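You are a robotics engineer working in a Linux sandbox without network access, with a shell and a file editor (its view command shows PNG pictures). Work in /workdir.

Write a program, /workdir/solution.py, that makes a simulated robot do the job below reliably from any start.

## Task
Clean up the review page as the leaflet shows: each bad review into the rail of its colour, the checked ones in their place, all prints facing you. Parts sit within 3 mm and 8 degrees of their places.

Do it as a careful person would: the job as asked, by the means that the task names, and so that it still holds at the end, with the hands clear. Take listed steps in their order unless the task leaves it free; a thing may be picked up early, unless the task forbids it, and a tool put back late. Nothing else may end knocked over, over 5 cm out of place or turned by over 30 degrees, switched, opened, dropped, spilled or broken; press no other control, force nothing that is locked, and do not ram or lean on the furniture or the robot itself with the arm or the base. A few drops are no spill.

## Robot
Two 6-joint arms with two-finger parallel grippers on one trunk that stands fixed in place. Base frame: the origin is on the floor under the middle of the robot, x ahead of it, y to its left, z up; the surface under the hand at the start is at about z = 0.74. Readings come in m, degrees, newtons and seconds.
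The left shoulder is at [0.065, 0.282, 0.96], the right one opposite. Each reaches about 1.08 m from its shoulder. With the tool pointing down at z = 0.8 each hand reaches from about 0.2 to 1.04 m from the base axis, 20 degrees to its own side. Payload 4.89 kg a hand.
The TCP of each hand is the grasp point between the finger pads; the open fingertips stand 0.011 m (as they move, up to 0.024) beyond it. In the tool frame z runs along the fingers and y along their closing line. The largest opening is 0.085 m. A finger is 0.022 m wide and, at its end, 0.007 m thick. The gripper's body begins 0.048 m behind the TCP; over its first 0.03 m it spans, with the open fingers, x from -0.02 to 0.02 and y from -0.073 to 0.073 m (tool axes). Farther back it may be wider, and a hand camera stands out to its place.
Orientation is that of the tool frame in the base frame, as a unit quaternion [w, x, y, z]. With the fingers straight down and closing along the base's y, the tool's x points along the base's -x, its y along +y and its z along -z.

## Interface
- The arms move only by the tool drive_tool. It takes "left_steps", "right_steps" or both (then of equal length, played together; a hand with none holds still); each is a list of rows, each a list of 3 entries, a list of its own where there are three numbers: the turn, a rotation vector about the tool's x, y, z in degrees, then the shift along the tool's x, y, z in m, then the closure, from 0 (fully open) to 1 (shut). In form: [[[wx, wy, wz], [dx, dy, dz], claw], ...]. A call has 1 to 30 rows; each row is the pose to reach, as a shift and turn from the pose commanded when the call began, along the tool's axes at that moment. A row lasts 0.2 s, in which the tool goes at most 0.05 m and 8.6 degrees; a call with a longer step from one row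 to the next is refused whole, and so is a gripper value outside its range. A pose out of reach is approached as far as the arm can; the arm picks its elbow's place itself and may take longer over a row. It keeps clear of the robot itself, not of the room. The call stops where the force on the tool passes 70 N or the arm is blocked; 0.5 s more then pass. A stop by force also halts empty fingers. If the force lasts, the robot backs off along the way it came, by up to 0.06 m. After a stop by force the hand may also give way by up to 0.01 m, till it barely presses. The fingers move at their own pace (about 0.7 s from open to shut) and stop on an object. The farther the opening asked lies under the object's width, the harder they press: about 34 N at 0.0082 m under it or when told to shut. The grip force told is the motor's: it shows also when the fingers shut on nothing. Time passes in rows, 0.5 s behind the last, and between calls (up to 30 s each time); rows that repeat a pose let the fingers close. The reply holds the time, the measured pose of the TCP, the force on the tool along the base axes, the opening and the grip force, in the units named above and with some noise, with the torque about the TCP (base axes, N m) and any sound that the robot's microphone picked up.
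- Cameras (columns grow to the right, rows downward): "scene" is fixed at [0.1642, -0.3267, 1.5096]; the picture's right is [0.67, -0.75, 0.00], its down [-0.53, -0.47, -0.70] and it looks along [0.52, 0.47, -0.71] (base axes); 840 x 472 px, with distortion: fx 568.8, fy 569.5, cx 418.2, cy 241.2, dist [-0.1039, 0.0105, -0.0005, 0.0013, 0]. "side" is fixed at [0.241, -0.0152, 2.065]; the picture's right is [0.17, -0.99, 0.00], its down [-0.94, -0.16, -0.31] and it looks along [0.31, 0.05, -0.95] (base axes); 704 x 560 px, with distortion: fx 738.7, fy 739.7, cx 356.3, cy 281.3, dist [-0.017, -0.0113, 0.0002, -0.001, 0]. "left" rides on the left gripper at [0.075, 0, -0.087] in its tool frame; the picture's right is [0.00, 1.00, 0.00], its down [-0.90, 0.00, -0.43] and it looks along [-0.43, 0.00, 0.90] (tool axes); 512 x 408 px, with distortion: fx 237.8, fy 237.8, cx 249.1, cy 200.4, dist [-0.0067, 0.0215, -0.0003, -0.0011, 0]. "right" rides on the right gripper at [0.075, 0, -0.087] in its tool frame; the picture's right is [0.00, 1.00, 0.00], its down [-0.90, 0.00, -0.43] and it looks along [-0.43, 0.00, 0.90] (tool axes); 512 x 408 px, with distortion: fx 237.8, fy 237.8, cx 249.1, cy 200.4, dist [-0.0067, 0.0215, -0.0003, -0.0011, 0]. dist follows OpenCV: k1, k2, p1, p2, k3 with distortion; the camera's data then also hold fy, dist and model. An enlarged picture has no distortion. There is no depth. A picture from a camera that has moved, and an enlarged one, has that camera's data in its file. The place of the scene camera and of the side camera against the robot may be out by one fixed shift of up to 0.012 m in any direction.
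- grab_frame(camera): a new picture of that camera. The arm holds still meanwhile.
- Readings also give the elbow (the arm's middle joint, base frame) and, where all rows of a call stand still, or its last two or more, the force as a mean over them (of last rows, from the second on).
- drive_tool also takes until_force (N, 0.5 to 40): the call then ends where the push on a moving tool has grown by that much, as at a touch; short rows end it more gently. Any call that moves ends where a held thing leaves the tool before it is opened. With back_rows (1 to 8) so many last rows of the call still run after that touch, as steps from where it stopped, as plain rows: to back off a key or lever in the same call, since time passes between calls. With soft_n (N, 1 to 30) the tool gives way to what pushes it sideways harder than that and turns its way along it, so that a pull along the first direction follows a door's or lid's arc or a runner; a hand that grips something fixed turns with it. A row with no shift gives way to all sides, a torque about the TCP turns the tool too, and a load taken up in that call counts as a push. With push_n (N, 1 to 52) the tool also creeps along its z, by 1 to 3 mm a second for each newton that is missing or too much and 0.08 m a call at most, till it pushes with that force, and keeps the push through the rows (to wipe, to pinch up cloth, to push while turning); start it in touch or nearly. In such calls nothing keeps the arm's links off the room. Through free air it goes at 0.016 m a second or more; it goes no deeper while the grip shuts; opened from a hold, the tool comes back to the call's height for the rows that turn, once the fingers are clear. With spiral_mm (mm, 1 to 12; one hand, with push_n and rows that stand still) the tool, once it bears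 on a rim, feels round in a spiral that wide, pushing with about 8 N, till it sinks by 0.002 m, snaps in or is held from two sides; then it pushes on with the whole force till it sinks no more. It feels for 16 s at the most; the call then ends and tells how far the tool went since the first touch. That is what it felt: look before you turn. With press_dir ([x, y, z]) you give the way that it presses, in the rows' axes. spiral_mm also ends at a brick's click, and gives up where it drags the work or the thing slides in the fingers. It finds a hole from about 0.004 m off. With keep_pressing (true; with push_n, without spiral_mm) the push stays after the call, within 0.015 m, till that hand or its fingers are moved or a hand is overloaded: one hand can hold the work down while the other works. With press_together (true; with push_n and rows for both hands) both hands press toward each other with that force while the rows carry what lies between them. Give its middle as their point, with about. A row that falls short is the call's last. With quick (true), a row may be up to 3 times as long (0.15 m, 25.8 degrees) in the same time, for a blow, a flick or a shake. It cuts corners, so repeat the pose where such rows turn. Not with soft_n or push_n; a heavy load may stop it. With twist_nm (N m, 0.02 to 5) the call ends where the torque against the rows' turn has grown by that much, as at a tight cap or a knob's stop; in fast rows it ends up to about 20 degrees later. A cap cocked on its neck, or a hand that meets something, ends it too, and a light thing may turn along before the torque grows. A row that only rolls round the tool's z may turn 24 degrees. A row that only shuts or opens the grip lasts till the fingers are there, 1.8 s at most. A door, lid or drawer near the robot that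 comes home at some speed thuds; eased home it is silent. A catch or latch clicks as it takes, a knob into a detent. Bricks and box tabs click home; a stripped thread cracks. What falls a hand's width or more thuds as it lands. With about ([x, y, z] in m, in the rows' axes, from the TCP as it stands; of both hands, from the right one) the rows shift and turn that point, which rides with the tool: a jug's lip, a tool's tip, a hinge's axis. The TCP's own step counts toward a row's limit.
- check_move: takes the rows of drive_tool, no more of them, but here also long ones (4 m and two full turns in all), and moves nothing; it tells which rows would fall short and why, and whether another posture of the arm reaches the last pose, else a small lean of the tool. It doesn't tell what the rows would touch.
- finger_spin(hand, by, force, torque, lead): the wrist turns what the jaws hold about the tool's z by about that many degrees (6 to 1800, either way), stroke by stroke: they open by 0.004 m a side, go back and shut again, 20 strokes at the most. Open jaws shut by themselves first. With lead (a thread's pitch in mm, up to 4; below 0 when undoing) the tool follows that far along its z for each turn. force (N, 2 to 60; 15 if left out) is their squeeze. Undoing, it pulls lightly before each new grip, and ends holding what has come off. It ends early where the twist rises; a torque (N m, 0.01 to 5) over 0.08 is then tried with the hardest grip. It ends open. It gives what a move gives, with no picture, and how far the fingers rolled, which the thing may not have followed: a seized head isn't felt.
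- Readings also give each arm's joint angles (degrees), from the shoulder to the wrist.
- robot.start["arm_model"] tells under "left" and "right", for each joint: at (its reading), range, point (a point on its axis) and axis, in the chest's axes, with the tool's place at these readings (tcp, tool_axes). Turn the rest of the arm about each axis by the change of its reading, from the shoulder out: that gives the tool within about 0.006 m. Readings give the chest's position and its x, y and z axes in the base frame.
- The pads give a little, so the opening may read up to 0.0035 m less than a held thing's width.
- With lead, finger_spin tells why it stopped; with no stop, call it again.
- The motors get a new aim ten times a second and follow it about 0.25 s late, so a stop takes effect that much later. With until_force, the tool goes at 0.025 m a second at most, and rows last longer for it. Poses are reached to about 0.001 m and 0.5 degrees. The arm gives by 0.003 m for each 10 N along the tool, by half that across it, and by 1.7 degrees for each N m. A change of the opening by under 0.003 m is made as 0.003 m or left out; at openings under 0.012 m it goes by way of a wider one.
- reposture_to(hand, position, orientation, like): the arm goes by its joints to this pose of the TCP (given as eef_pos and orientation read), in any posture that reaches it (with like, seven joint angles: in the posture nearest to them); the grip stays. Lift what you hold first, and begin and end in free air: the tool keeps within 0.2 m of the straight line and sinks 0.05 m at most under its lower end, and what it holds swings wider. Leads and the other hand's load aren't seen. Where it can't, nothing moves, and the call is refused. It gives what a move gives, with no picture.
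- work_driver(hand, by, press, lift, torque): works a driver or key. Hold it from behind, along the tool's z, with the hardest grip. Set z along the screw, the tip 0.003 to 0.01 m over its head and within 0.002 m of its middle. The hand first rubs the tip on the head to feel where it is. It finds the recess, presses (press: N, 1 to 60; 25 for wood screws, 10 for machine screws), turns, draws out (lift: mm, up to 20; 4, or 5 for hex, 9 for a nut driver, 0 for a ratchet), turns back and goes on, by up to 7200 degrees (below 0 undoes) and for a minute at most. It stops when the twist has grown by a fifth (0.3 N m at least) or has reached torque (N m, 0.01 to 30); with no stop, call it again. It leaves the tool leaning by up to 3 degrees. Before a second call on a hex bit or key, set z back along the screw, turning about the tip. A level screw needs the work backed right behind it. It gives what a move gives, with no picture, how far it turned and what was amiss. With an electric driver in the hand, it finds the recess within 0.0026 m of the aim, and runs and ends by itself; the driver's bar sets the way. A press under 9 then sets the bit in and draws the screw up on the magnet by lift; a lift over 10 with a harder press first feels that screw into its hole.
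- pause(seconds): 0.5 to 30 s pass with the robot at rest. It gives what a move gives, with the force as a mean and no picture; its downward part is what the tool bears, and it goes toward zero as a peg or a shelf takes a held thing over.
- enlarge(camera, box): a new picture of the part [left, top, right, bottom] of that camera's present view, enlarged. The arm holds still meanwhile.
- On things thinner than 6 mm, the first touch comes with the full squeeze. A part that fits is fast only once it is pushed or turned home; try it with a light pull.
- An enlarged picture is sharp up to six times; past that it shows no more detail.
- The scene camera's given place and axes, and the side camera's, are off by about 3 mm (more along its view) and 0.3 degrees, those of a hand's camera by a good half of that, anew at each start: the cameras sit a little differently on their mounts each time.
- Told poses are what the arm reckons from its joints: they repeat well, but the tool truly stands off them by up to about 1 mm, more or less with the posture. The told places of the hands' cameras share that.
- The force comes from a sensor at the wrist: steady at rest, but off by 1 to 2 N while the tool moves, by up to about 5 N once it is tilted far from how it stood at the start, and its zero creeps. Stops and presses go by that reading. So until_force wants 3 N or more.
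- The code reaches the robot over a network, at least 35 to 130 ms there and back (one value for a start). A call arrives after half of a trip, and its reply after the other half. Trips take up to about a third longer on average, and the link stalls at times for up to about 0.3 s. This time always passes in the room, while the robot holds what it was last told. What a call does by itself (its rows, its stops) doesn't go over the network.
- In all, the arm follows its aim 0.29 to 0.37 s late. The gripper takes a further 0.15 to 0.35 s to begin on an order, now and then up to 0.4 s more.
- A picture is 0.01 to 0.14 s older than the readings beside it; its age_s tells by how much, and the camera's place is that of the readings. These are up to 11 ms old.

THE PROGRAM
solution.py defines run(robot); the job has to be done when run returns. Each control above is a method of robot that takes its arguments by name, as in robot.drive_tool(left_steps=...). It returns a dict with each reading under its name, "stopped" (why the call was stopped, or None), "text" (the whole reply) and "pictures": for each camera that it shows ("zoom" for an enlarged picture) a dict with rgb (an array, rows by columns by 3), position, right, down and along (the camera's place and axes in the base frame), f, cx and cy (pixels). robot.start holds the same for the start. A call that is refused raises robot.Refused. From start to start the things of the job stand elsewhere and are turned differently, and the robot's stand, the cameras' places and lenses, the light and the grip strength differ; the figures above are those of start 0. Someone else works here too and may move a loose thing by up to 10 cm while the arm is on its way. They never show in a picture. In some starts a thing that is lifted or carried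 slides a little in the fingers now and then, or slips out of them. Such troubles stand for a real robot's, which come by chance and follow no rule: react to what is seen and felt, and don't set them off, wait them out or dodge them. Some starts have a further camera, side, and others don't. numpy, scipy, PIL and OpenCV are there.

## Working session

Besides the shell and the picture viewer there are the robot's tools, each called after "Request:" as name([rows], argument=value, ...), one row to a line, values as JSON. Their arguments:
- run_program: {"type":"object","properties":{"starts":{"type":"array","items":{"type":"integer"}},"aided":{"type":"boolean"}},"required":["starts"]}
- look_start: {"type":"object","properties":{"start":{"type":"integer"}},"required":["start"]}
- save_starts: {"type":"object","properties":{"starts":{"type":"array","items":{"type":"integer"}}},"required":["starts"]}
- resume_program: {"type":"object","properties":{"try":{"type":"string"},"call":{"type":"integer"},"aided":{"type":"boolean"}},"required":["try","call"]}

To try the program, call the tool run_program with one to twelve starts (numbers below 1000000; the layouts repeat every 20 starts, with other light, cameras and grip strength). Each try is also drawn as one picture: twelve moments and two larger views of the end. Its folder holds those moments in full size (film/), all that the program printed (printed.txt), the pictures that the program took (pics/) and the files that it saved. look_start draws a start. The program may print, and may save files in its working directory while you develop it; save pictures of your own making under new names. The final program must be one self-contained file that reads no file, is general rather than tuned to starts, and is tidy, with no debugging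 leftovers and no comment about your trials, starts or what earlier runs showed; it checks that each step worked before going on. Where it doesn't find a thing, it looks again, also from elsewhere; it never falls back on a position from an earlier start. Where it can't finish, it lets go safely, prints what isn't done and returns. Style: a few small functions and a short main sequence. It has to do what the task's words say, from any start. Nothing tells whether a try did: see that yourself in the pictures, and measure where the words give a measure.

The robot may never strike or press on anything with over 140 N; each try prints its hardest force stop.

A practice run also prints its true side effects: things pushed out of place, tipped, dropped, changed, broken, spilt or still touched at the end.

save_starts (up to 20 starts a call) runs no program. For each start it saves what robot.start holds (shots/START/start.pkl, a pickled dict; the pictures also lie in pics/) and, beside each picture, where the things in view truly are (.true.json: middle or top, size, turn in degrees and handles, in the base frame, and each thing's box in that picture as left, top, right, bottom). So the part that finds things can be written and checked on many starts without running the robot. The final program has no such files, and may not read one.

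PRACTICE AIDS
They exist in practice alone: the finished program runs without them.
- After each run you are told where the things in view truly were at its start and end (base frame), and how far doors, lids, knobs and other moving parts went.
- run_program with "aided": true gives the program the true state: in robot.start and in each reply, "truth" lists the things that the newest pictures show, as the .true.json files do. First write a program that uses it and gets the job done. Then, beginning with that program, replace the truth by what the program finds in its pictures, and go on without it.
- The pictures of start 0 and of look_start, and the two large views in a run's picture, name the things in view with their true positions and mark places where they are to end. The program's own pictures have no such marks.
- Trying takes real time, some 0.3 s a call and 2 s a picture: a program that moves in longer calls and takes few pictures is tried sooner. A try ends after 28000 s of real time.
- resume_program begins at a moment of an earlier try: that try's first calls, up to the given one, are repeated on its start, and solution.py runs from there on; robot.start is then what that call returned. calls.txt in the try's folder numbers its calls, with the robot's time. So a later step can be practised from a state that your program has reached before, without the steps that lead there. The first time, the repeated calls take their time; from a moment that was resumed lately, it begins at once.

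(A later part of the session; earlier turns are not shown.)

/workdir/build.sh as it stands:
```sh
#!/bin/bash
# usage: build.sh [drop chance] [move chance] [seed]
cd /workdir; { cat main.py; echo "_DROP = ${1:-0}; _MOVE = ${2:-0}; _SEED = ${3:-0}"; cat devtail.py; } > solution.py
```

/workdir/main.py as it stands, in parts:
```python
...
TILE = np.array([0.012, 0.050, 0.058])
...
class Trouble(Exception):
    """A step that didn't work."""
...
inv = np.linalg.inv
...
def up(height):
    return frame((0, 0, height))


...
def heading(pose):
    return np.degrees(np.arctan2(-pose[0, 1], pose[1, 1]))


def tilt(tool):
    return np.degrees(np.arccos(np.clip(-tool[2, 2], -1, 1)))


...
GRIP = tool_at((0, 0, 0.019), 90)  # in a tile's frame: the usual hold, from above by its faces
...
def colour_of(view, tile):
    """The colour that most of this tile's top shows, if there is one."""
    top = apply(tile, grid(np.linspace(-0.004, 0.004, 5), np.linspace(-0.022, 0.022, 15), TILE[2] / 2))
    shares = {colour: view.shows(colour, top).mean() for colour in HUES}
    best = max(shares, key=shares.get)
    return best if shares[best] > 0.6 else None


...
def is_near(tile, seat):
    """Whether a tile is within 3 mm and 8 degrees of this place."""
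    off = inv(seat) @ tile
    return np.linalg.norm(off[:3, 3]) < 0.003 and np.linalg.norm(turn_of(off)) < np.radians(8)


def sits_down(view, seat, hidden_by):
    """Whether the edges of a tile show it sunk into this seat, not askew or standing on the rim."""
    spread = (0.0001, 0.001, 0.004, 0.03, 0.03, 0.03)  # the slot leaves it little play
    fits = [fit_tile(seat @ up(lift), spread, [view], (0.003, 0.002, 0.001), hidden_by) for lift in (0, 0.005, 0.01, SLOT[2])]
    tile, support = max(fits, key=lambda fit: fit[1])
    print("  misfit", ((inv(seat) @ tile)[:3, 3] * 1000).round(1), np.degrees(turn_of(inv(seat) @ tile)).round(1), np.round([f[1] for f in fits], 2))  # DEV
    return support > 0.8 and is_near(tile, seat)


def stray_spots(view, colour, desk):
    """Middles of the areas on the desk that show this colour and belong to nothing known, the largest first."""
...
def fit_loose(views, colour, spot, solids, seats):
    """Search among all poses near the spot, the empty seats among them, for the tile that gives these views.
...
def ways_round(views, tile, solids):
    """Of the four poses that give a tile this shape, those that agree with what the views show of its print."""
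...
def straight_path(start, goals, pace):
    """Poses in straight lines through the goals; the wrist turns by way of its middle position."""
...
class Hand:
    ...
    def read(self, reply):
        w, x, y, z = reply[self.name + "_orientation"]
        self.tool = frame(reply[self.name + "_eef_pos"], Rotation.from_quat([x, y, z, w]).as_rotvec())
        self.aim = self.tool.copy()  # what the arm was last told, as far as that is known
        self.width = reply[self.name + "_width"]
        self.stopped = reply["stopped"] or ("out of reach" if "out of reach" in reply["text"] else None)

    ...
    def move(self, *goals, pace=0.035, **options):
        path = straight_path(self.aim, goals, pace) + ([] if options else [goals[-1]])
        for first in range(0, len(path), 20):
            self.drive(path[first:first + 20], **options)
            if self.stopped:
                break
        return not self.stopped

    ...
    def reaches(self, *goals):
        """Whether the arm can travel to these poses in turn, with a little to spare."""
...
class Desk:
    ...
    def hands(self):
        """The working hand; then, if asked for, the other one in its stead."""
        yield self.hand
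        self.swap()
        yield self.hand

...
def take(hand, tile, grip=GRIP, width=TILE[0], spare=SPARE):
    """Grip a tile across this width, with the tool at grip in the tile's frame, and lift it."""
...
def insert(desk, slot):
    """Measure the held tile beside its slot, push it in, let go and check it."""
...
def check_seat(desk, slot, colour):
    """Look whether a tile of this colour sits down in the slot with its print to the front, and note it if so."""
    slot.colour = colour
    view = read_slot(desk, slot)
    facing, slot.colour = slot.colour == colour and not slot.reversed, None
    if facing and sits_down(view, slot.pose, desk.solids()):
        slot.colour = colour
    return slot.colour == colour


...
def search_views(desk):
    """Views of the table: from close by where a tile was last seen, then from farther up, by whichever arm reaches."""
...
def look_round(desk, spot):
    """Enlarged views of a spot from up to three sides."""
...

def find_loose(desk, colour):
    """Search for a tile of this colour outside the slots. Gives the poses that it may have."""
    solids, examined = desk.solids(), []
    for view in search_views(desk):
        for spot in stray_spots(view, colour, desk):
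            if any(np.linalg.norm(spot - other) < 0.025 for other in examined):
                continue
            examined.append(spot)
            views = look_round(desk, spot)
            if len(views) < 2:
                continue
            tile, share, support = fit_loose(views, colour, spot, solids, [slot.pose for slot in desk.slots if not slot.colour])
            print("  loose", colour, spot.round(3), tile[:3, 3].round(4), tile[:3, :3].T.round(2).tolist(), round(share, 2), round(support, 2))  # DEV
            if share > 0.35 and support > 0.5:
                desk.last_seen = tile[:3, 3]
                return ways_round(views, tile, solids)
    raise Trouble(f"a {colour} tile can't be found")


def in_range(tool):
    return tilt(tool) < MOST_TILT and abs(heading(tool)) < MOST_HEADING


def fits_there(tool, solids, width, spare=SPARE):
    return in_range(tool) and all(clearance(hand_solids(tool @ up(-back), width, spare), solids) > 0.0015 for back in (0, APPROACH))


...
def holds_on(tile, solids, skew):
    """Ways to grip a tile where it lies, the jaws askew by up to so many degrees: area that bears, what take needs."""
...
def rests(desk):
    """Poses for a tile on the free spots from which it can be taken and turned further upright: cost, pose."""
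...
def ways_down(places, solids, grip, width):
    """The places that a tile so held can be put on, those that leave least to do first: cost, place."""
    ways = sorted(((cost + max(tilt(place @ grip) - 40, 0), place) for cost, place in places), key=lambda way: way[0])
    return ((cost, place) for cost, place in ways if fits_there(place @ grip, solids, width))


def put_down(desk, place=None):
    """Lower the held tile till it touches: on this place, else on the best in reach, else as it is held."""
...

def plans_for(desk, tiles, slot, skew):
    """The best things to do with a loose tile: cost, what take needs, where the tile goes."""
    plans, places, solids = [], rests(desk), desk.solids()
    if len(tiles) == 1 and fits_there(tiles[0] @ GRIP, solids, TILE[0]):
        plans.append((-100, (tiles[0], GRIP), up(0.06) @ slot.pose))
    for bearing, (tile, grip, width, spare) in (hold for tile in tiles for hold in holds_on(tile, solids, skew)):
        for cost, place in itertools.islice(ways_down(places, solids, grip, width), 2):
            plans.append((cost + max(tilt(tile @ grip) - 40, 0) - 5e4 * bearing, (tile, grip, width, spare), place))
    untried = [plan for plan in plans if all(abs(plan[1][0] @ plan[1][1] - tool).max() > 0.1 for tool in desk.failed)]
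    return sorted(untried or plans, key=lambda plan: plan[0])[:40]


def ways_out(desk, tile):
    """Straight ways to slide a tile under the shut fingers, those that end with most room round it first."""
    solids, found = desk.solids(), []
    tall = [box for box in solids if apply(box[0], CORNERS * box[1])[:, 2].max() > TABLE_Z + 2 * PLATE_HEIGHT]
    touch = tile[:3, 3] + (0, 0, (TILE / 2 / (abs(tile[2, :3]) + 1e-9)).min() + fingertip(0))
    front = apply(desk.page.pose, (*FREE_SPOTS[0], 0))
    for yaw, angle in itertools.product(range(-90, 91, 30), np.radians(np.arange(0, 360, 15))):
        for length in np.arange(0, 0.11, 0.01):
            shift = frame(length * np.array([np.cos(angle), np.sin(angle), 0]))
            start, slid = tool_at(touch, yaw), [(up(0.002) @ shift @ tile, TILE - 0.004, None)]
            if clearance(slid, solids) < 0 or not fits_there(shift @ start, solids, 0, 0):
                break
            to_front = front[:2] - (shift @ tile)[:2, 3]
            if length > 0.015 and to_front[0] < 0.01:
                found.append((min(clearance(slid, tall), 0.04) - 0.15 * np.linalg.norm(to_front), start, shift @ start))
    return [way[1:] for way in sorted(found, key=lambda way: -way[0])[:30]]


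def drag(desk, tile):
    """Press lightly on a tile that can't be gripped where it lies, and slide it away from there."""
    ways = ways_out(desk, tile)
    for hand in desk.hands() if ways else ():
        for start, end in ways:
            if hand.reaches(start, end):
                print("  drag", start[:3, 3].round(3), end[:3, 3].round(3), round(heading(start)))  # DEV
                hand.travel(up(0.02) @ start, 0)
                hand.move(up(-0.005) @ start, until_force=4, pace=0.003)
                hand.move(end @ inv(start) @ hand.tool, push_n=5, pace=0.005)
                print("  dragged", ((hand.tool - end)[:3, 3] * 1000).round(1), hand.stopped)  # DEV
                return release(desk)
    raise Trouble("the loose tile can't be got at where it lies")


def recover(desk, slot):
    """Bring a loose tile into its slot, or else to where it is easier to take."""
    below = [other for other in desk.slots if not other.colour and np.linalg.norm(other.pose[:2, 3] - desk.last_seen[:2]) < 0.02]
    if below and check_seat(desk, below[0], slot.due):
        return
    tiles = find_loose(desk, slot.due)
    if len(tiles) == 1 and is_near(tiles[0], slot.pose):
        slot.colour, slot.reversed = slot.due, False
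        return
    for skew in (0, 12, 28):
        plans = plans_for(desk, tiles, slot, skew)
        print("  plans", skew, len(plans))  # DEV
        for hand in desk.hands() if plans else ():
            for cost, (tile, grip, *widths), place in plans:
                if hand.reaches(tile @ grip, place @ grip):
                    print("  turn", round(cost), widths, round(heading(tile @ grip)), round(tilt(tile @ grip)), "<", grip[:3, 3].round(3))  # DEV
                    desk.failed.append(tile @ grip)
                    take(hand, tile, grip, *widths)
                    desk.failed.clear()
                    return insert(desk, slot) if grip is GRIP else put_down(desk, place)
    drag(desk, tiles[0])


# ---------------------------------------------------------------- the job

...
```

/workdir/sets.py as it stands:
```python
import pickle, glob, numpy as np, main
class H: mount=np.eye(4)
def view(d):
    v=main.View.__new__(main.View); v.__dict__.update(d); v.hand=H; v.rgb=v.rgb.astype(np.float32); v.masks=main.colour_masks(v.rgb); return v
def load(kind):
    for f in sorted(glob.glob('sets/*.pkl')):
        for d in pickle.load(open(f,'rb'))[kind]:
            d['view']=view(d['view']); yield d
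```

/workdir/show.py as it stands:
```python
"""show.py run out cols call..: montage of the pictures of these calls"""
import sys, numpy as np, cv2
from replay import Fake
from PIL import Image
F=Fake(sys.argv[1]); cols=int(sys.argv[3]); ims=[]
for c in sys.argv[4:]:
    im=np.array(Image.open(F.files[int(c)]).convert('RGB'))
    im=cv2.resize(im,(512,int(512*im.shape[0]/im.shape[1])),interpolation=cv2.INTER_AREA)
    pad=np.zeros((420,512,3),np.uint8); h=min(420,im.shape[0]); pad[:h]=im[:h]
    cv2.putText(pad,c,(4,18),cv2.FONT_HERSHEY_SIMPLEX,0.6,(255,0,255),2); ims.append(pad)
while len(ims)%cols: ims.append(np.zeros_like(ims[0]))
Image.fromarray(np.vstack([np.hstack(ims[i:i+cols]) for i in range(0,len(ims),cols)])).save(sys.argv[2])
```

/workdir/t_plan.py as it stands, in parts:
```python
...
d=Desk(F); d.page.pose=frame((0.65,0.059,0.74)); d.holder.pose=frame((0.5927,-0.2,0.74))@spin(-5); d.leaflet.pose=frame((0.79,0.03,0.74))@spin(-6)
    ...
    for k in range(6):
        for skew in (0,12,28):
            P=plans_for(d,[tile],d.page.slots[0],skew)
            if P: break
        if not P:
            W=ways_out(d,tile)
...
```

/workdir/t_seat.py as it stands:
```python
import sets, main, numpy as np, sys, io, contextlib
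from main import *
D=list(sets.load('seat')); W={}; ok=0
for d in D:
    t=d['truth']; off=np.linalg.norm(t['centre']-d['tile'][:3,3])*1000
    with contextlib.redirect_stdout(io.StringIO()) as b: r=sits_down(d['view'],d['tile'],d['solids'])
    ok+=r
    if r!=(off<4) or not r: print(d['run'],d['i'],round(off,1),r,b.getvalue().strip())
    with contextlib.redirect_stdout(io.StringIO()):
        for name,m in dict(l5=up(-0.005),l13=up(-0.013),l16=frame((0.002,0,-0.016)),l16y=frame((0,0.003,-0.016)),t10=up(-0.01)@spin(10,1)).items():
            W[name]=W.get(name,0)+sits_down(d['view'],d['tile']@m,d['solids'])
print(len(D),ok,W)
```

Request:
run_program(starts=[105,109,110,113,117,120], aided=true)

```text
start 105: the program ran to its end; ended at 766 s after 512 calls; force stops 0; side effects: none; picture: runs/019_start105/film.png
truly, at the start (base frame, m): fake review tile middle [0.625, 0.071, 0.789], turned -90.0 degrees; spam tile middle [0.625, 0.009, 0.789], turned -90.0 degrees; complaint tile middle [0.625, -0.053, 0.789], turned -90.0 degrees; spam tile middle [0.7, 0.102, 0.811], turned -90.0 degrees; complaint tile middle [0.7, 0.04, 0.811], turned -90.0 degrees; fake review tile middle [0.7, -0.022, 0.811], turned -90.0 degrees; spam tile middle [0.7, -0.084, 0.811], turned -90.0 degrees; five-star tile middle [0.54, -0.21, 0.781], turned -96.0 degrees; four-star tile middle [0.533, -0.271, 0.781], turned -96.0 degrees; four-star tile middle [0.607, -0.217, 0.781], turned 84.0 degrees; five-star tile middle [0.601, -0.278, 0.781], turned -96.0 degrees; five-star tile middle [0.678, -0.193, 0.781], turned -96.0 degrees; four-star tile middle [0.672, -0.254, 0.781], turned -96.0 degrees; five-star tile middle [0.666, -0.316, 0.781], turned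 84.0 degrees; tile holder middle [0.604, -0.247, 0.754], turned -96.0 degrees; dusting brush middle [0.755, 0.505, 0.797], turned -90.0 degrees
truly, at the end (base frame, m): fake review tile middle [0.655, 0.217, 0.799], turned -90.0 degrees; spam tile middle [0.723, 0.186, 0.815], turned -90.0 degrees; complaint tile middle [0.587, 0.217, 0.783], turned -90.0 degrees; spam tile middle [0.723, 0.31, 0.815], turned -90.0 degrees; complaint tile middle [0.587, 0.279, 0.783], turned -90.0 degrees; fake review tile middle [0.655, 0.279, 0.799], turned -90.0 degrees; spam tile middle [0.723, 0.248, 0.815], turned -90.0 degrees; five-star tile middle [0.7, 0.102, 0.811], turned -90.0 degrees; four-star tile middle [0.625, 0.071, 0.789], turned -90.0 degrees; four-star tile middle [0.625, 0.009, 0.789], turned -90.0 degrees; five-star tile middle [0.7, 0.04, 0.811], turned -90.0 degrees; five-star tile middle [0.7, -0.022, 0.811], turned -90.0 degrees; four-star tile middle [0.625, -0.053, 0.789], turned -90.0 degrees; five-star tile middle [0.7, -0.084, 0.811], turned -90.0 degrees; caddy middle [0.57, 0.57, 0.757], turned -90.0 degrees; face plate middle [0.613, -0.685, 0.764], turned -90.0 degrees
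troubles 1 staged 2 pushes 15 cpu 42 | Done: all tiles sit in their places.

start 109: the program ran to its end; ended at 1030 s after 639 calls; force stops 0; side effects: none; picture: runs/019_start109/film.png
truly, at the start (base frame, m): fake review tile middle [0.575, 0.071, 0.789], turned -90.0 degrees; spam tile middle [0.575, 0.009, 0.789], turned -90.0 degrees; complaint tile middle [0.575, -0.053, 0.789], turned -90.0 degrees; spam tile middle [0.65, 0.102, 0.811], turned -90.0 degrees; complaint tile middle [0.65, 0.04, 0.811], turned -90.0 degrees; fake review tile middle [0.65, -0.022, 0.811], turned -90.0 degrees; spam tile middle [0.65, -0.084, 0.811], turned -90.0 degrees; five-star tile middle [0.529, -0.221, 0.781], turned -88.0 degrees; four-star tile middle [0.531, -0.283, 0.781], turned -88.0 degrees; four-star tile middle [0.597, -0.218, 0.781], turned 92.0 degrees; five-star tile middle [0.599, -0.28, 0.781], turned -88.0 degrees; five-star tile middle [0.664, -0.185, 0.781], turned -88.0 degrees; four-star tile middle [0.666, -0.247, 0.781], turned -88.0 degrees; five-star tile middle [0.668, -0.309, 0.781], turned 92.0 degrees; tile holder middle [0.598, -0.249, 0.754], turned -88.0 degrees; leaflet middle [0.829, 0.005, 0.873], turned -92.0 degrees
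truly, at the end (base frame, m): fake review tile middle [0.605, 0.217, 0.799], turned -90.0 degrees; spam tile middle [0.673, 0.186, 0.815], turned -90.0 degrees; complaint tile middle [0.537, 0.217, 0.783], turned -89.0 degrees; spam tile middle [0.673, 0.31, 0.815], turned -90.0 degrees; complaint tile middle [0.537, 0.279, 0.783], turned -90.0 degrees; fake review tile middle [0.605, 0.279, 0.799], turned -90.0 degrees; spam tile middle [0.673, 0.248, 0.815], turned -90.0 degrees; five-star tile middle [0.65, 0.102, 0.811], turned -90.0 degrees; four-star tile middle [0.575, 0.071, 0.789], turned -90.0 degrees; four-star tile middle [0.575, 0.009, 0.789], turned -90.0 degrees; five-star tile middle [0.65, 0.04, 0.811], turned -90.0 degrees; five-star tile middle [0.65, -0.022, 0.811], turned -90.0 degrees; four-star tile middle [0.575, -0.053, 0.789], turned -90.0 degrees; five-star tile middle [0.65, -0.084, 0.811], turned -90.0 degrees; caddy middle [0.52, 0.57, 0.757], turned -90.0 degrees; face plate middle [0.563, -0.685, 0.764], turned -90.0 degrees
troubles 4 staged 8 pushes 17 cpu 61 | Done: all tiles sit in their places.

start 110: the program ran to its end; ended at 627 s after 436 calls; force stops 0; side effects: none; picture: runs/019_start110/film.png
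truly, at the start (base frame, m): fake review tile middle [0.675, 0.171, 0.789], turned -90.0 degrees; spam tile middle [0.675, 0.109, 0.789], turned -90.0 degrees; complaint tile middle [0.675, 0.047, 0.789], turned -90.0 degrees; spam tile middle [0.75, 0.202, 0.811], turned -90.0 degrees; complaint tile middle [0.75, 0.14, 0.811], turned -90.0 degrees; fake review tile middle [0.75, 0.078, 0.811], turned -90.0 degrees; spam tile middle [0.75, 0.016, 0.811], turned -90.0 degrees; five-star tile middle [0.642, -0.125, 0.781], turned -92.0 degrees; four-star tile middle [0.64, -0.187, 0.781], turned -92.0 degrees; four-star tile middle [0.71, -0.128, 0.781], turned 88.0 degrees; five-star tile middle [0.708, -0.19, 0.781], turned -92.0 degrees; five-star tile middle [0.779, -0.099, 0.781], turned -92.0 degrees; four-star tile middle [0.777, -0.161, 0.781], turned -92.0 degrees; five-star tile middle [0.774, -0.223, 0.781], turned 88.0 degrees; tile holder middle [0.709, -0.159, 0.754], turned -92.0 degrees; leaflet middle [0.971, 0.219, 0.873], turned -83.0 degrees
truly, at the end (base frame, m): fake review tile middle [0.705, 0.317, 0.799], turned -90.0 degrees; spam tile middle [0.773, 0.286, 0.815], turned -90.0 degrees; complaint tile middle [0.637, 0.317, 0.783], turned -90.0 degrees; spam tile middle [0.773, 0.41, 0.815], turned -90.0 degrees; complaint tile middle [0.637, 0.379, 0.783], turned -90.0 degrees; fake review tile middle [0.705, 0.379, 0.799], turned -90.0 degrees; spam tile middle [0.773, 0.348, 0.815], turned -90.0 degrees; five-star tile middle [0.75, 0.202, 0.811], turned -90.0 degrees; four-star tile middle [0.675, 0.171, 0.789], turned -90.0 degrees; four-star tile middle [0.675, 0.109, 0.789], turned -90.0 degrees; five-star tile middle [0.75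, 0.14, 0.811], turned -90.0 degrees; five-star tile middle [0.75, 0.078, 0.811], turned -90.0 degrees; four-star tile middle [0.675, 0.047, 0.789], turned -91.0 degrees; five-star tile middle [0.75, 0.016, 0.811], turned -90.0 degrees; face plate middle [0.663, -0.585, 0.764], turned -90.0 degrees; caddy middle [0.62, 0.67, 0.757], turned -90.0 degrees
troubles 1 staged 0 pushes 15 cpu 24 | Done: all tiles sit in their places.

start 113: the program ran to its end; ended at 1039 s after 647 calls; force stops 0; side effects: none; picture: runs/019_start113/film.png
truly, at the start (base frame, m): fake review tile middle [0.525, 0.121, 0.789], turned -90.0 degrees; spam tile middle [0.525, 0.059, 0.789], turned -90.0 degrees; complaint tile middle [0.525, -0.003, 0.789], turned -90.0 degrees; spam tile middle [0.6, 0.152, 0.811], turned -90.0 degrees; complaint tile middle [0.6, 0.09, 0.811], turned -90.0 degrees; fake review tile middle [0.6, 0.028, 0.811], turned -90.0 degrees; spam tile middle [0.6, -0.034, 0.811], turned -90.0 degrees; five-star tile middle [0.515, -0.175, 0.781], turned -90.0 degrees; four-star tile middle [0.515, -0.237, 0.781], turned -90.0 degrees; four-star tile middle [0.583, -0.175, 0.781], turned 90.0 degrees; five-star tile middle [0.583, -0.237, 0.781], turned -90.0 degrees; five-star tile middle [0.651, -0.145, 0.781], turned -90.0 degrees; four-star tile middle [0.651, -0.207, 0.781], turned -90.0 degrees; five-star tile middle [0.651, -0.269, 0.781], turned 90.0 degrees; tile holder middle [0.583, -0.206, 0.754], turned -90.0 degrees; leaflet middle [0.845, 0.075, 0.873], turned -86.0 degrees
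truly, at the end (base frame, m): fake review tile middle [0.555, 0.267, 0.799], turned -90.0 degrees; spam tile middle [0.623, 0.236, 0.815], turned -90.0 degrees; complaint tile middle [0.487, 0.267, 0.783], turned -90.0 degrees; spam tile middle [0.623, 0.36, 0.815], turned -90.0 degrees; complaint tile middle [0.487, 0.329, 0.783], turned -90.0 degrees; fake review tile middle [0.555, 0.329, 0.799], turned -90.0 degrees; spam tile middle [0.623, 0.298, 0.815], turned -90.0 degrees; five-star tile middle [0.6, 0.152, 0.811], turned -90.0 degrees; four-star tile middle [0.525, 0.121, 0.789], turned -90.0 degrees; four-star tile middle [0.525, 0.059, 0.789], turned -91.0 degrees; five-star tile middle [0.6, 0.09, 0.811], turned -90.0 degrees; five-star tile middle [0.6, 0.028, 0.811], turned -90.0 degrees; four-star tile middle [0.525, -0.003, 0.789], turned -90.0 degrees; five-star tile middle [0.6, -0.034, 0.811], turned -90.0 degrees; dusting brush middle [0.655, 0.555, 0.797], turned -90.0 degrees; face plate middle [0.513, -0.635, 0.764], turned -90.0 degrees
troubles 4 staged 8 pushes 14 cpu 78 | Done: all tiles sit in their places.

start 117: the program ran to its end; ended at 1471 s after 934 calls; force stops 0; side effects: none; picture: runs/019_start117/film.png
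truly, at the start (base frame, m): fake review tile middle [0.525, 0.221, 0.789], turned -90.0 degrees; spam tile middle [0.525, 0.159, 0.789], turned -90.0 degrees; complaint tile middle [0.525, 0.097, 0.789], turned -90.0 degrees; spam tile middle [0.6, 0.252, 0.811], turned -90.0 degrees; complaint tile middle [0.6, 0.19, 0.811], turned -90.0 degrees; fake review tile middle [0.6, 0.128, 0.811], turned -90.0 degrees; spam tile middle [0.6, 0.066, 0.811], turned -90.0 degrees; five-star tile middle [0.517, -0.064, 0.781], turned -91.0 degrees; four-star tile middle [0.517, -0.126, 0.781], turned -91.0 degrees; four-star tile middle [0.585, -0.065, 0.781], turned 89.0 degrees; five-star tile middle [0.585, -0.127, 0.781], turned -91.0 degrees; five-star tile middle [0.654, -0.035, 0.781], turned -91.0 degrees; four-star tile middle [0.653, -0.097, 0.781], turned -91.0 degrees; five-star tile middle [0.652, -0.159, 0.781], turned 89.0 degrees; tile holder middle [0.585, -0.096, 0.754], turned -91.0 degrees; dusting brush middle [0.655, 0.655, 0.797], turned -90.0 degrees
truly, at the end (base frame, m): fake review tile middle [0.462, 0.159, 0.777], turned -90.0 degrees; spam tile middle [0.623, 0.336, 0.815], turned -90.0 degrees; complaint tile middle [0.487, 0.367, 0.783], turned -90.0 degrees; spam tile middle [0.623, 0.46, 0.815], turned -90.0 degrees; complaint tile middle [0.487, 0.429, 0.783], turned -90.0 degrees; fake review tile middle [0.555, 0.429, 0.799], turned -90.0 degrees; spam tile middle [0.623, 0.398, 0.815], turned -90.0 degrees; five-star tile middle [0.6, 0.252, 0.811], turned -90.0 degrees; four-star tile middle [0.525, 0.221, 0.789], turned -90.0 degrees; four-star tile middle [0.525, 0.159, 0.789], turned -90.0 degrees; five-star tile middle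 [0.6, 0.19, 0.811], turned -91.0 degrees; five-star tile middle [0.6, 0.128, 0.811], turned -90.0 degrees; four-star tile middle [0.525, 0.097, 0.789], turned -90.0 degrees; five-star tile middle [0.6, 0.066, 0.811], turned -91.0 degrees; face plate middle [0.513, -0.535, 0.764], turned -90.0 degrees; plate rest middle [0.555, -0.535, 0.747], turned -90.0 degrees
troubles 3 staged 4 pushes 14 cpu 112 | Not done: places for tiles in orange

start 120: the program ran to its end; ended at 1003 s after 659 calls; force stops 0; side effects: none; picture: runs/019_start120/film.png
truly, at the start (base frame, m): fake review tile middle [0.625, 0.171, 0.789], turned -90.0 degrees; spam tile middle [0.625, 0.109, 0.789], turned -90.0 degrees; complaint tile middle [0.625, 0.047, 0.789], turned -90.0 degrees; spam tile middle [0.7, 0.202, 0.811], turned -90.0 degrees; complaint tile middle [0.7, 0.14, 0.811], turned -90.0 degrees; fake review tile middle [0.7, 0.078, 0.811], turned -90.0 degrees; spam tile middle [0.7, 0.016, 0.811], turned -90.0 degrees; five-star tile middle [0.563, -0.126, 0.781], turned -93.0 degrees; four-star tile middle [0.56, -0.188, 0.781], turned -93.0 degrees; four-star tile middle [0.631, -0.129, 0.781], turned 87.0 degrees; five-star tile middle [0.628, -0.191, 0.781], turned -93.0 degrees; five-star tile middle [0.7, -0.101, 0.781], turned -93.0 degrees; four-star tile middle [0.698, -0.163, 0.781], turned -93.0 degrees; five-star tile middle [0.695, -0.225, 0.781], turned 87.0 degrees; tile holder middle [0.63, -0.16, 0.754], turned -93.0 degrees; dusting brush middle [0.755, 0.605, 0.797], turned -90.0 degrees
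truly, at the end (base frame, m): fake review tile middle [0.655, 0.317, 0.799], turned -90.0 degrees; spam tile middle [0.723, 0.286, 0.815], turned -90.0 degrees; complaint tile middle [0.587, 0.317, 0.783], turned -90.0 degrees; spam tile middle [0.723, 0.41, 0.815], turned -90.0 degrees; complaint tile middle [0.587, 0.379, 0.783], turned -90.0 degrees; fake review tile middle [0.655, 0.379, 0.799], turned -90.0 degrees; spam tile middle [0.723, 0.348, 0.815], turned -90.0 degrees; five-star tile middle [0.7, 0.202, 0.811], turned -90.0 degrees; four-star tile middle [0.625, 0.171, 0.789], turned -90.0 degrees; four-star tile middle [0.625, 0.109, 0.789], turned -90.0 degrees; five-star tile middle [0.7, 0.14, 0.811], turned -90.0 degrees; five-star tile middle [0.7, 0.078, 0.811], turned -90.0 degrees; four-star tile middle [0.625, 0.047, 0.789], turned -90.0 degrees; five-star tile middle [0.7, 0.016, 0.811], turned -90.0 degrees; face plate middle [0.613, -0.585, 0.764], turned -90.0 degrees; caddy middle [0.57, 0.67, 0.757], turned -90.0 degrees
troubles 4 staged 8 pushes 15 cpu 68 | Done: all tiles sit in their places.
```

```bash
cd /workdir && python tr.py runs/019_start* | sed -E 's/find holder \[[^]]*\] \[[^]]*\]/FH/g' | cut -c1-330
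```

```text
== runs/019_start105
FH in in in in rim in in in staged move [ 0.    -0.062] FH in staged move [-0.068  0.   ] FH in in staged move [ 0.013 -0.074] FH DROP 
  @370 v1 green [0.667, -0.085, 0.776] tilt0 err1.3 0.88/0.93 c[1.55 0.1  ] p0/8 T-28 [0.05, 0.012] -1 0 S[0.6 0.4 0.2] 0.05 
  @396 v1 green [0.563, 0.01, 0.776] tilt0 err1.7 0.89/0.93 c[ 0.08 1.51] p0/40 T-100 [] 90 0 in staged move [-0.012  0.01 ] FH in staged move [-0.058  0.001] FH in staged move [ 0.051 -0.011] FH FH in
== runs/019_start109
FH in DROP 
  @133 v1 red [0.65, -0.082, 0.81] tilt0 err1.9 0.9/0.89 c[  0.88] p0/27 T-100 [] 90 1 in rim in in in in rim rim spiral in staged move [0.068 0.031] FH in DROP 
  @370 v1 green [0.656, -0.191, 0.774] tilt90 err1.4 0.84/0.91 c[0.01 1.14 ] p0/3 T96 [0.058, 0.012] 77 46 S[-0. 0.2 1.9] 0.0585 
  @399 v1 green [0.513, 0.01, 0.773] tilt90 err1.4 0.88/0.85 c[1.  0.02 ] p0/40 T-39 [0.012, 0.012] 87 44 S[ 0.3 0.5 -0.3] 0.0122 
  @426 v1 green [0.513, 0.011, 0.777] tilt0 err1.4 0.87/0.82 c[ 0.03 1.04] p0/40 T-100 [] 89 0 in in DROP 
  @500 v1 yellow [0.535, -0.112, 0.777] tilt0 err0.6 0.94/0.96 c[0.68 0.04 ] p0/40 T-100 [] 91 0 in staged move [-0.017  0.016] FH DROP 
  @556 v1 yellow [0.54, 0.01, 0.777] tilt0 err1.4 0.9/0.97 c[0.68 0.04 ] p0/30 T-29 [0.012, 0.012] 91 15 S[ 0.9 0.7 -0.2] 0.0122 
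  @583 v1 yellow [0.514, 0.01, 0.777] tilt0 err0.9 0.93/0.98 c[0.06 0.7  ] p0/40 T-100 [] 90 0 in rim in
== runs/019_start110
FH in in in in in in !![219]the blue tile doesn't sit right in in in staged move [-0.038 -0.043] FH in staged move [ 0.055 -0.029] FH in in in rim in
== runs/019_start113
FH in in DROP 
  @156 v1 red [0.526, 0.06, 0.789] tilt0 err1.4 0.9/1.0 c[  0.59] p0/21 T-100 [] 90 1 in DROP 
  @203 v1 orange [0.516, 0.263, 0.768] tilt56 err1.0 0.96/0.98 c[0.03 0.02 ] p0/17 T-7 [0.05, 0.012] 0 41 S[ 0.4 0.1 -0.2] 0.05 
  @229 v1 orange [0.464, 0.06, 0.776] tilt0 err1.4 0.9/1.0 c[ 0.03 0.49] p0/40 T-100 [] 90 0 in in in in in staged move [0.042 0.074] FH in staged move [-0.026 -0.036] FH in staged move [-0.049 -0.058] FH in DROP 
  @461 v1 yellow [0.501, -0.013, 0.776] tilt0 err0.6 0.95/0.89 c[0.71 0.05 ] p0/40 T-29 [0.012, 0.012] 90 15 S[-0.4 -0.3 -0.5] 0.012 
  @488 v1 yellow [0.462, 0.06, 0.776] tilt0 err0.9 0.91/0.98 c[ 0.05 0.71] p0/40 T-100 [] 90 0 in staged move [-0.068  0.031] FH DROP 
  @543 v1 yellow [0.555, -0.116, 0.754] tilt90 err0.7 0.94/0.81 c[0.73 0.03 ] p0/0 p12/0 p28/0 drag [ 0.555 -0.116  0.784] [ 0.469 -0.066  0.784] -90 dragged [  2.    0.4 -12.2] None 
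  @566 v1 yellow [0.547, -0.115, 0.754] tilt90 err0.3 0.94/0.96 c[0.03 0.73 ] p0/0 p12/2 T18 [0.05, 0.015] 25 26 S[ 0.2 -0.2 1.4] 0.0504 
  @593 v1 yellow [0.462, 0.061, 0.776] tilt0 err0.6 0.96/0.85 c[0.67 0.03 0.06 0.04] p0/37 T-100 [] 29 1 in staged move [ 0.    -0.062] FH in
== runs/019_start117
FH in in in DROP 
  @179 v1 orange [0.557, 0.287, 0.776] tilt0 err1.7 0.83/0.76 c[ 0.04 0.71] p0/18 T-31 [0.012, 0.012] 90 0 S[ 0.9 -0.2 -1.4] 0.012 
  @206 v1 orange [0.463, 0.16, 0.776] tilt0 err1.2 0.89/0.97 c[0.76 0.03 ] p0/40 T-100 [] 90 0 in DROP !![293]a orange tile can't be found 
  @332 v21 orange [0.526, 0.221, 0.789] tilt0 err1.4 0.82/1.0 c[  0.74] p0/40 T-42 [0.012, 0.012] 90 15 S[0.1 0.9 0.6] 0.012 
  @361 v1 orange [0.464, 0.159, 0.777] tilt0 err2.2 0.91/0.93 c[ 0.03 0.71] p0/40 T-58 [0.012, 0.012] 90 30 S[ 0.4 -0.3 0.1] 0.012 
  @388 v1 orange [0.465, 0.159, 0.777] tilt0 err1.7 0.91/0.96 c[ 0.02 0.69] p0/40 T-58 [0.012, 0.012] -90 30 S[-0.6 0.1 -0. ] 0.012 
  @415 v1 orange [0.464, 0.158, 0.777] tilt0 err1.7 0.9/0.94 c[ 0.7 0.02] p0/40 T-58 [0.012, 0.012] -90 30 S[-0.2 0.7 0.2] 0.012 
  @442 v1 orange [0.464, 0.159, 0.777] tilt0 err1.5 0.91/0.99 c[ 0.75 0.02] p0/40 T-58 [0.012, 0.012] 90 30 S[ 0.4 0.4 -0.1] 0.012 
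  @469 v1 orange [0.465, 0.159, 0.777] tilt0 err2.0 0.91/0.98 c[ 0.74 0.03] p0/40 T-58 [0.012, 0.012] 90 30 S[0.3 0.6 0.1] 0.012 
  @496 v1 orange [0.464, 0.159, 0.777] tilt0 err1.8 0.93/0.96 c[0.75 0.03 ] p0/40 T-58 [0.012, 0.012] 90 30 S[-0. -0.2 0.2] 0.012 
  @523 v1 orange [0.464, 0.159, 0.777] tilt0 err1.6 0.93/1.0 c[ 0.02 0.7 ] p0/40 T-58 [0.012, 0.012] 90 30 S[-0.2 0. -0.1] 0.012 
  @550 v1 orange [0.463, 0.159, 0.777] tilt0 err2.2 0.92/0.95 c[ 0.02 0.72] p0/40 T-58 [0.012, 0.012] 90 30 S[-0.3 -0.1 0.3] 0.012 
  @577 v1 orange [0.464, 0.159, 0.777] tilt0 err1.9 0.9/0.95 c[ 0.03 0.72] p0/40 T-58 [0.012, 0.012] 90 30 S[-0.1 0.2 -0. ] 0.012 
  @604 v1 orange [0.463, 0.159, 0.777] tilt0 err1.5 0.92/0.98 c[ 0.03 0.76] p0/40 T-58 [0.012, 0.012] 90 30 S[ 0.4 -0.5 -0.2] 0.012 
  @631 v1 orange [0.465, 0.158, 0.777] tilt0 err1.8 0.91/0.97 c[0.72 0.02 ] p0/40 T-58 [0.012, 0.012] 90 30 S[-0.7 0.2 -0.3] 0.012 
  @658 v1 orange [0.464, 0.159, 0.777] tilt0 err2.2 0.9/0.98 c[ 0.03 0.77] p0/40 T-58 [0.012, 0.012] 90 30 S[0. 0.5 0.3] 0.012 
  @685 v1 orange [0.463, 0.159, 0.777] tilt0 err1.4 0.91/0.97 c[ 0.03 0.72] p0/40 T-58 [0.012, 0.012] 90 30 S[ 0.6 0.2 -0.1] 0.012 in in staged move [0.068 0.031] FH rim in in in in in in staged move [0.    0.062] FH in
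== runs/019_start120
FH DROP 
  @112 v1 red [0.687, 0.416, 0.777] tilt0 err0.9 0.85/1.0 c[1.04 0.05 ] p0/6 T-28 [0.05, 0.012] 0 0 S[ 0. 0.3 -0.2] 0.0499 
  @138 v1 red [0.563, 0.107, 0.777] tilt0 err0.6 0.91/0.97 c[ 1.05 0.03] p0/40 T-100 [] 90 0 in DROP 
  @185 v1 red [0.7, 0.016, 0.815] tilt70 err0.5 0.94/0.92 c[ 1.09 0.02] p0/22 T-47 [0.012, 0.012] 90 40 S[-0.1 -0.1 0.3] 0.0122 
  @212 v1 red [0.562, 0.108, 0.777] tilt0 err0.5 0.93/0.98 c[1.06 0.03 ] p0/40 T-100 [] 90 0 in in DROP 
  @282 v1 orange [0.675, 0.178, 0.776] tilt0 err0.8 0.83/0.99 c[ 0.03 0.93] p0/2 T-11 [0.05, 0.012] 0 15 S[ 0.3 -0.5 -0.5] 0.0499 
  @308 v1 orange [0.562, 0.107, 0.777] tilt0 err0.9 0.9/0.98 c[0.03 0.8  ] p0/40 T-100 [] 90 0 in in in in staged move [-0.016  0.048] FH DROP 
  @435 v1 green [0.594, 0.164, 0.773] tilt90 err0.6 0.88/0.95 c[1.38 0.03 ] p0/38 T-6 [0.012, 0.012] 87 45 S[ 0.4 -0.2 0.1] 0.0122 
  @462 v1 green [0.563, 0.107, 0.777] tilt0 err1.0 0.86/1.0 c[0.04 1.56 ] p0/40 T-100 [] 90 0 in staged move [0.062 0.044] FH in in in in staged move [0.    0.046] FH rim in staged move [-0.033  0.048] FH in
```

```bash
cd /workdir && grep -B6 -A8 "sit right" runs/019_start110/out.txt; grep -h misfit runs/019*/out.txt | python -c "
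import sys,re,numpy as np
R=[]
for l in sys.stdin:
    a=[np.array(m.split(),float) for m in re.findall(r'\[([^\]]+)\]',l)]
    R.append((a[2].max(),a[2][0],np.linalg.norm(a[0])))
R=np.array(R); print(len(R),np.sort(R[:,0])[:8],np.sort(R[:,2])[-6:])"; python show.py runs/019_start110 /tmp/a.png 2 219 $(grep -A8 "sit right" runs/019_start110/out.txt | grep pic | tail -1 | awk '{print $2}')
```

```text
  pushed [0.08 0.34 1.2 ]
      pic 218
  relocate page [-0.42  0.28] -0.15 0.83
      pic 219
read page [-0.113  0.27 ] blue 1.227
  misfit [ 0.  -0.1 11.6] [-0.2  0.4 -0.2] [0.92 0.84 0.92 0.79]
Trouble: the blue tile doesn't sit right
      pic 223
  relocate page [0.39 0.11] -0.14 0.84
      pic 224
read page [-0.113  0.27 ] blue 1.138
  misfit [0.  0.1 0.1] [ 0.   0.1 -0.2] [1.   0.68 0.85 0.66]
move blue left page [-0.075 -0.062] False
      pic 229
  relocate page [1.46 0.29] -0.15 0.91
84 [0.85 0.92 0.96 0.96 0.96 0.96 0.96 0.96] [ 0.90553851  0.92195445  0.98488578  1.          1.16619038 11.60043103]
```

View /tmp/a.png

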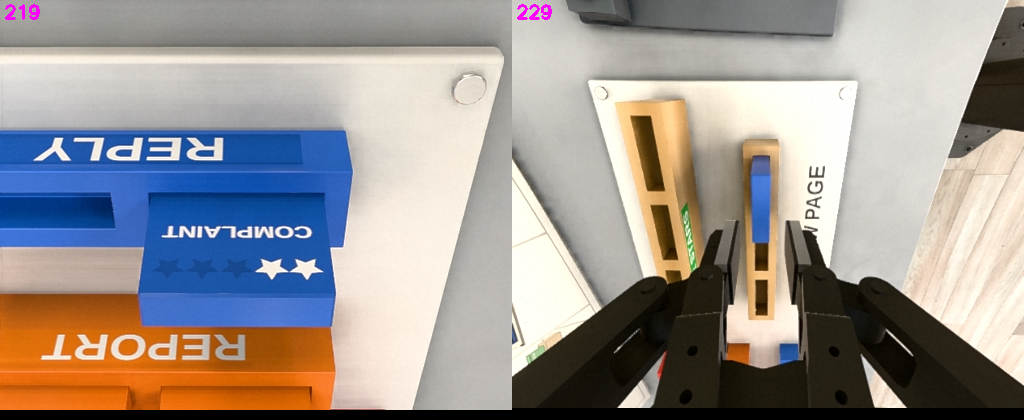

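```bash
cd /workdir && python - <<'EOF'
s=open('main.py').read()
def rep(a,b,n=1):
    global s
    assert s.count(a)==n,(a,s.count(a)); s=s.replace(a,b)
rep("def sits_down(view, seat, hidden_by):","def sits_down(view, seat, colour, hidden_by):")
rep("    tile, support = max(fits, key=lambda fit: fit[1])\n    print(\"  misfit\"","    tile, support = max(fits, key=lambda fit: fit[1] + (colour_of(view, fit[0]) == colour))\n    print(\"  misfit\"")
rep("sits_down(view, slot.pose, desk.solids())","sits_down(view, slot.pose, colour, desk.solids())")
a=s.index("def find_loose"); b=s.index("def in_range")
s=s[:a]+'''def find_loose(desk, colour):
    """Search for a lost tile of this colour. Gives the poses that it may have; none if it turns up in a slot."""
    solids, examined = desk.solids(), []
    empty = [slot for slot in desk.slots if not slot.colour]
    seats = [slot.pose for slot in empty]
    for view in search_views(desk):
        for spot in stray_spots(view, colour, desk):
            if any(np.linalg.norm(spot - other) < 0.025 for other in examined):
                continue
            examined.append(spot)
            views = look_round(desk, spot)
            if len(views) < 2:
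                continue
            tile, share, support = fit_loose(views, colour, spot, solids, seats)
            print("  loose", colour, spot.round(3), tile[:3, 3].round(4), tile[:3, :3].T.round(2).tolist(), round(share, 2), round(support, 2))  # DEV
            if share > 0.35 and support > 0.5:
                desk.last_seen = tile[:3, 3]
                return ways_round(views, tile, solids)
        for slot in [slot for slot in empty if colour_of(view, slot.pose) == colour]:
            empty.remove(slot)
            if check_seat(desk, slot, colour):
                return []
    raise Trouble(f"the lost {colour} tile can't be found")


'''+s[b:]
a=s.index("def plans_for"); b=s.index("def ways_out")
s=s[:a]+'''def plans_for(desk, tiles, slot):
    """Lists of things to do with a loose tile, the surest first: cost, what take needs, where the tile goes."""
    places, solids = rests(desk), desk.solids()
    if len(tiles) == 1 and fits_there(tiles[0] @ GRIP, solids, TILE[0]):
        yield [(0, (tiles[0], GRIP), up(0.06) @ slot.pose)]
    for skew in (0, 12, 28):
        plans = []
        for bearing, (tile, grip, width, spare) in (hold for tile in tiles for hold in holds_on(tile, solids, skew)):
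            for cost, place in itertools.islice(ways_down(places, solids, grip, width), 2):
                plans.append((cost + max(tilt(tile @ grip) - 40, 0) - 5e4 * bearing, (tile, grip, width, spare), place))
        print("  plans", skew, len(plans))  # DEV
        yield sorted(plans, key=lambda plan: plan[0])


'''+s[b:]
rep('''                hand.move(end @ inv(start) @ hand.tool, push_n=5, pace=0.005)
''','''                touch = hand.tool
                for pose in straight_path(touch, [end @ inv(start) @ touch], 0.02):
                    if not hand.move(pose, push_n=5, pace=0.005) or hand.tool[2, 3] < touch[2, 3] - 0.006:
                        break
''')
a=s.index("def recover"); b=s.index("# ---------------------------------------------------------------- the job")
s=s[:a]+'''def recover(desk, slot):
    """Bring a lost tile into its slot, or else to where it is easier to take."""
    tiles = find_loose(desk, slot.due)
    if len(tiles) == 1 and is_near(tiles[0], slot.pose):
        slot.colour, slot.reversed = slot.due, False
    if slot.colour or not tiles:
        return
    for plans in plans_for(desk, tiles, slot):
        plans = [plan for plan in plans if all(abs(plan[1][0] @ plan[1][1] - tool).max() > 0.1 for tool in desk.failed)]
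        for hand in desk.hands() if plans else ():
            for cost, (tile, grip, *widths), place in plans[:40]:
                if hand.reaches(tile @ grip, place @ grip):
                    print("  turn", round(cost), widths, round(heading(tile @ grip)), round(tilt(tile @ grip)), "<", grip[:3, 3].round(3))  # DEV
                    desk.failed.append(tile @ grip)
                    take(hand, tile, grip, *widths)
                    desk.failed.clear()
                    return insert(desk, slot) if grip is GRIP else put_down(desk, place)
    desk.failed.clear()
    drag(desk, tiles[0])


'''+s[b:]
open('main.py','w').write(s)
s=open('t_seat.py').read().replace("d['solids']","d['colour'],d['solids']"); open('t_seat.py','w').write(s)
s=open('t_plan.py').read()
rep("""        for skew in (0,12,28):
            P=plans_for(d,[tile],d.page.slots[0],skew)
            if P: break
""","""        skew=0
        with contextlib.redirect_stdout(io.StringIO()): P=next(filter(None,plans_for(d,[tile],d.page.slots[0])),None)
""")
s="import io,contextlib\n"+s; open('t_plan.py','w').write(s)
EOF
python t_seat.py; ./build.sh 0.2 0.15 4
```

```text
runs/016_start101 453 8.9 False misfit [-0.   0.1 -2.3] [ 0.4 -0.3 -0.6] [0.68 0.38 0.58 0.53]
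132 131 {'l5': np.int64(0), 'l13': np.int64(0), 'l16': np.int64(2), 'l16y': np.int64(0), 't10': np.int64(1)}
```

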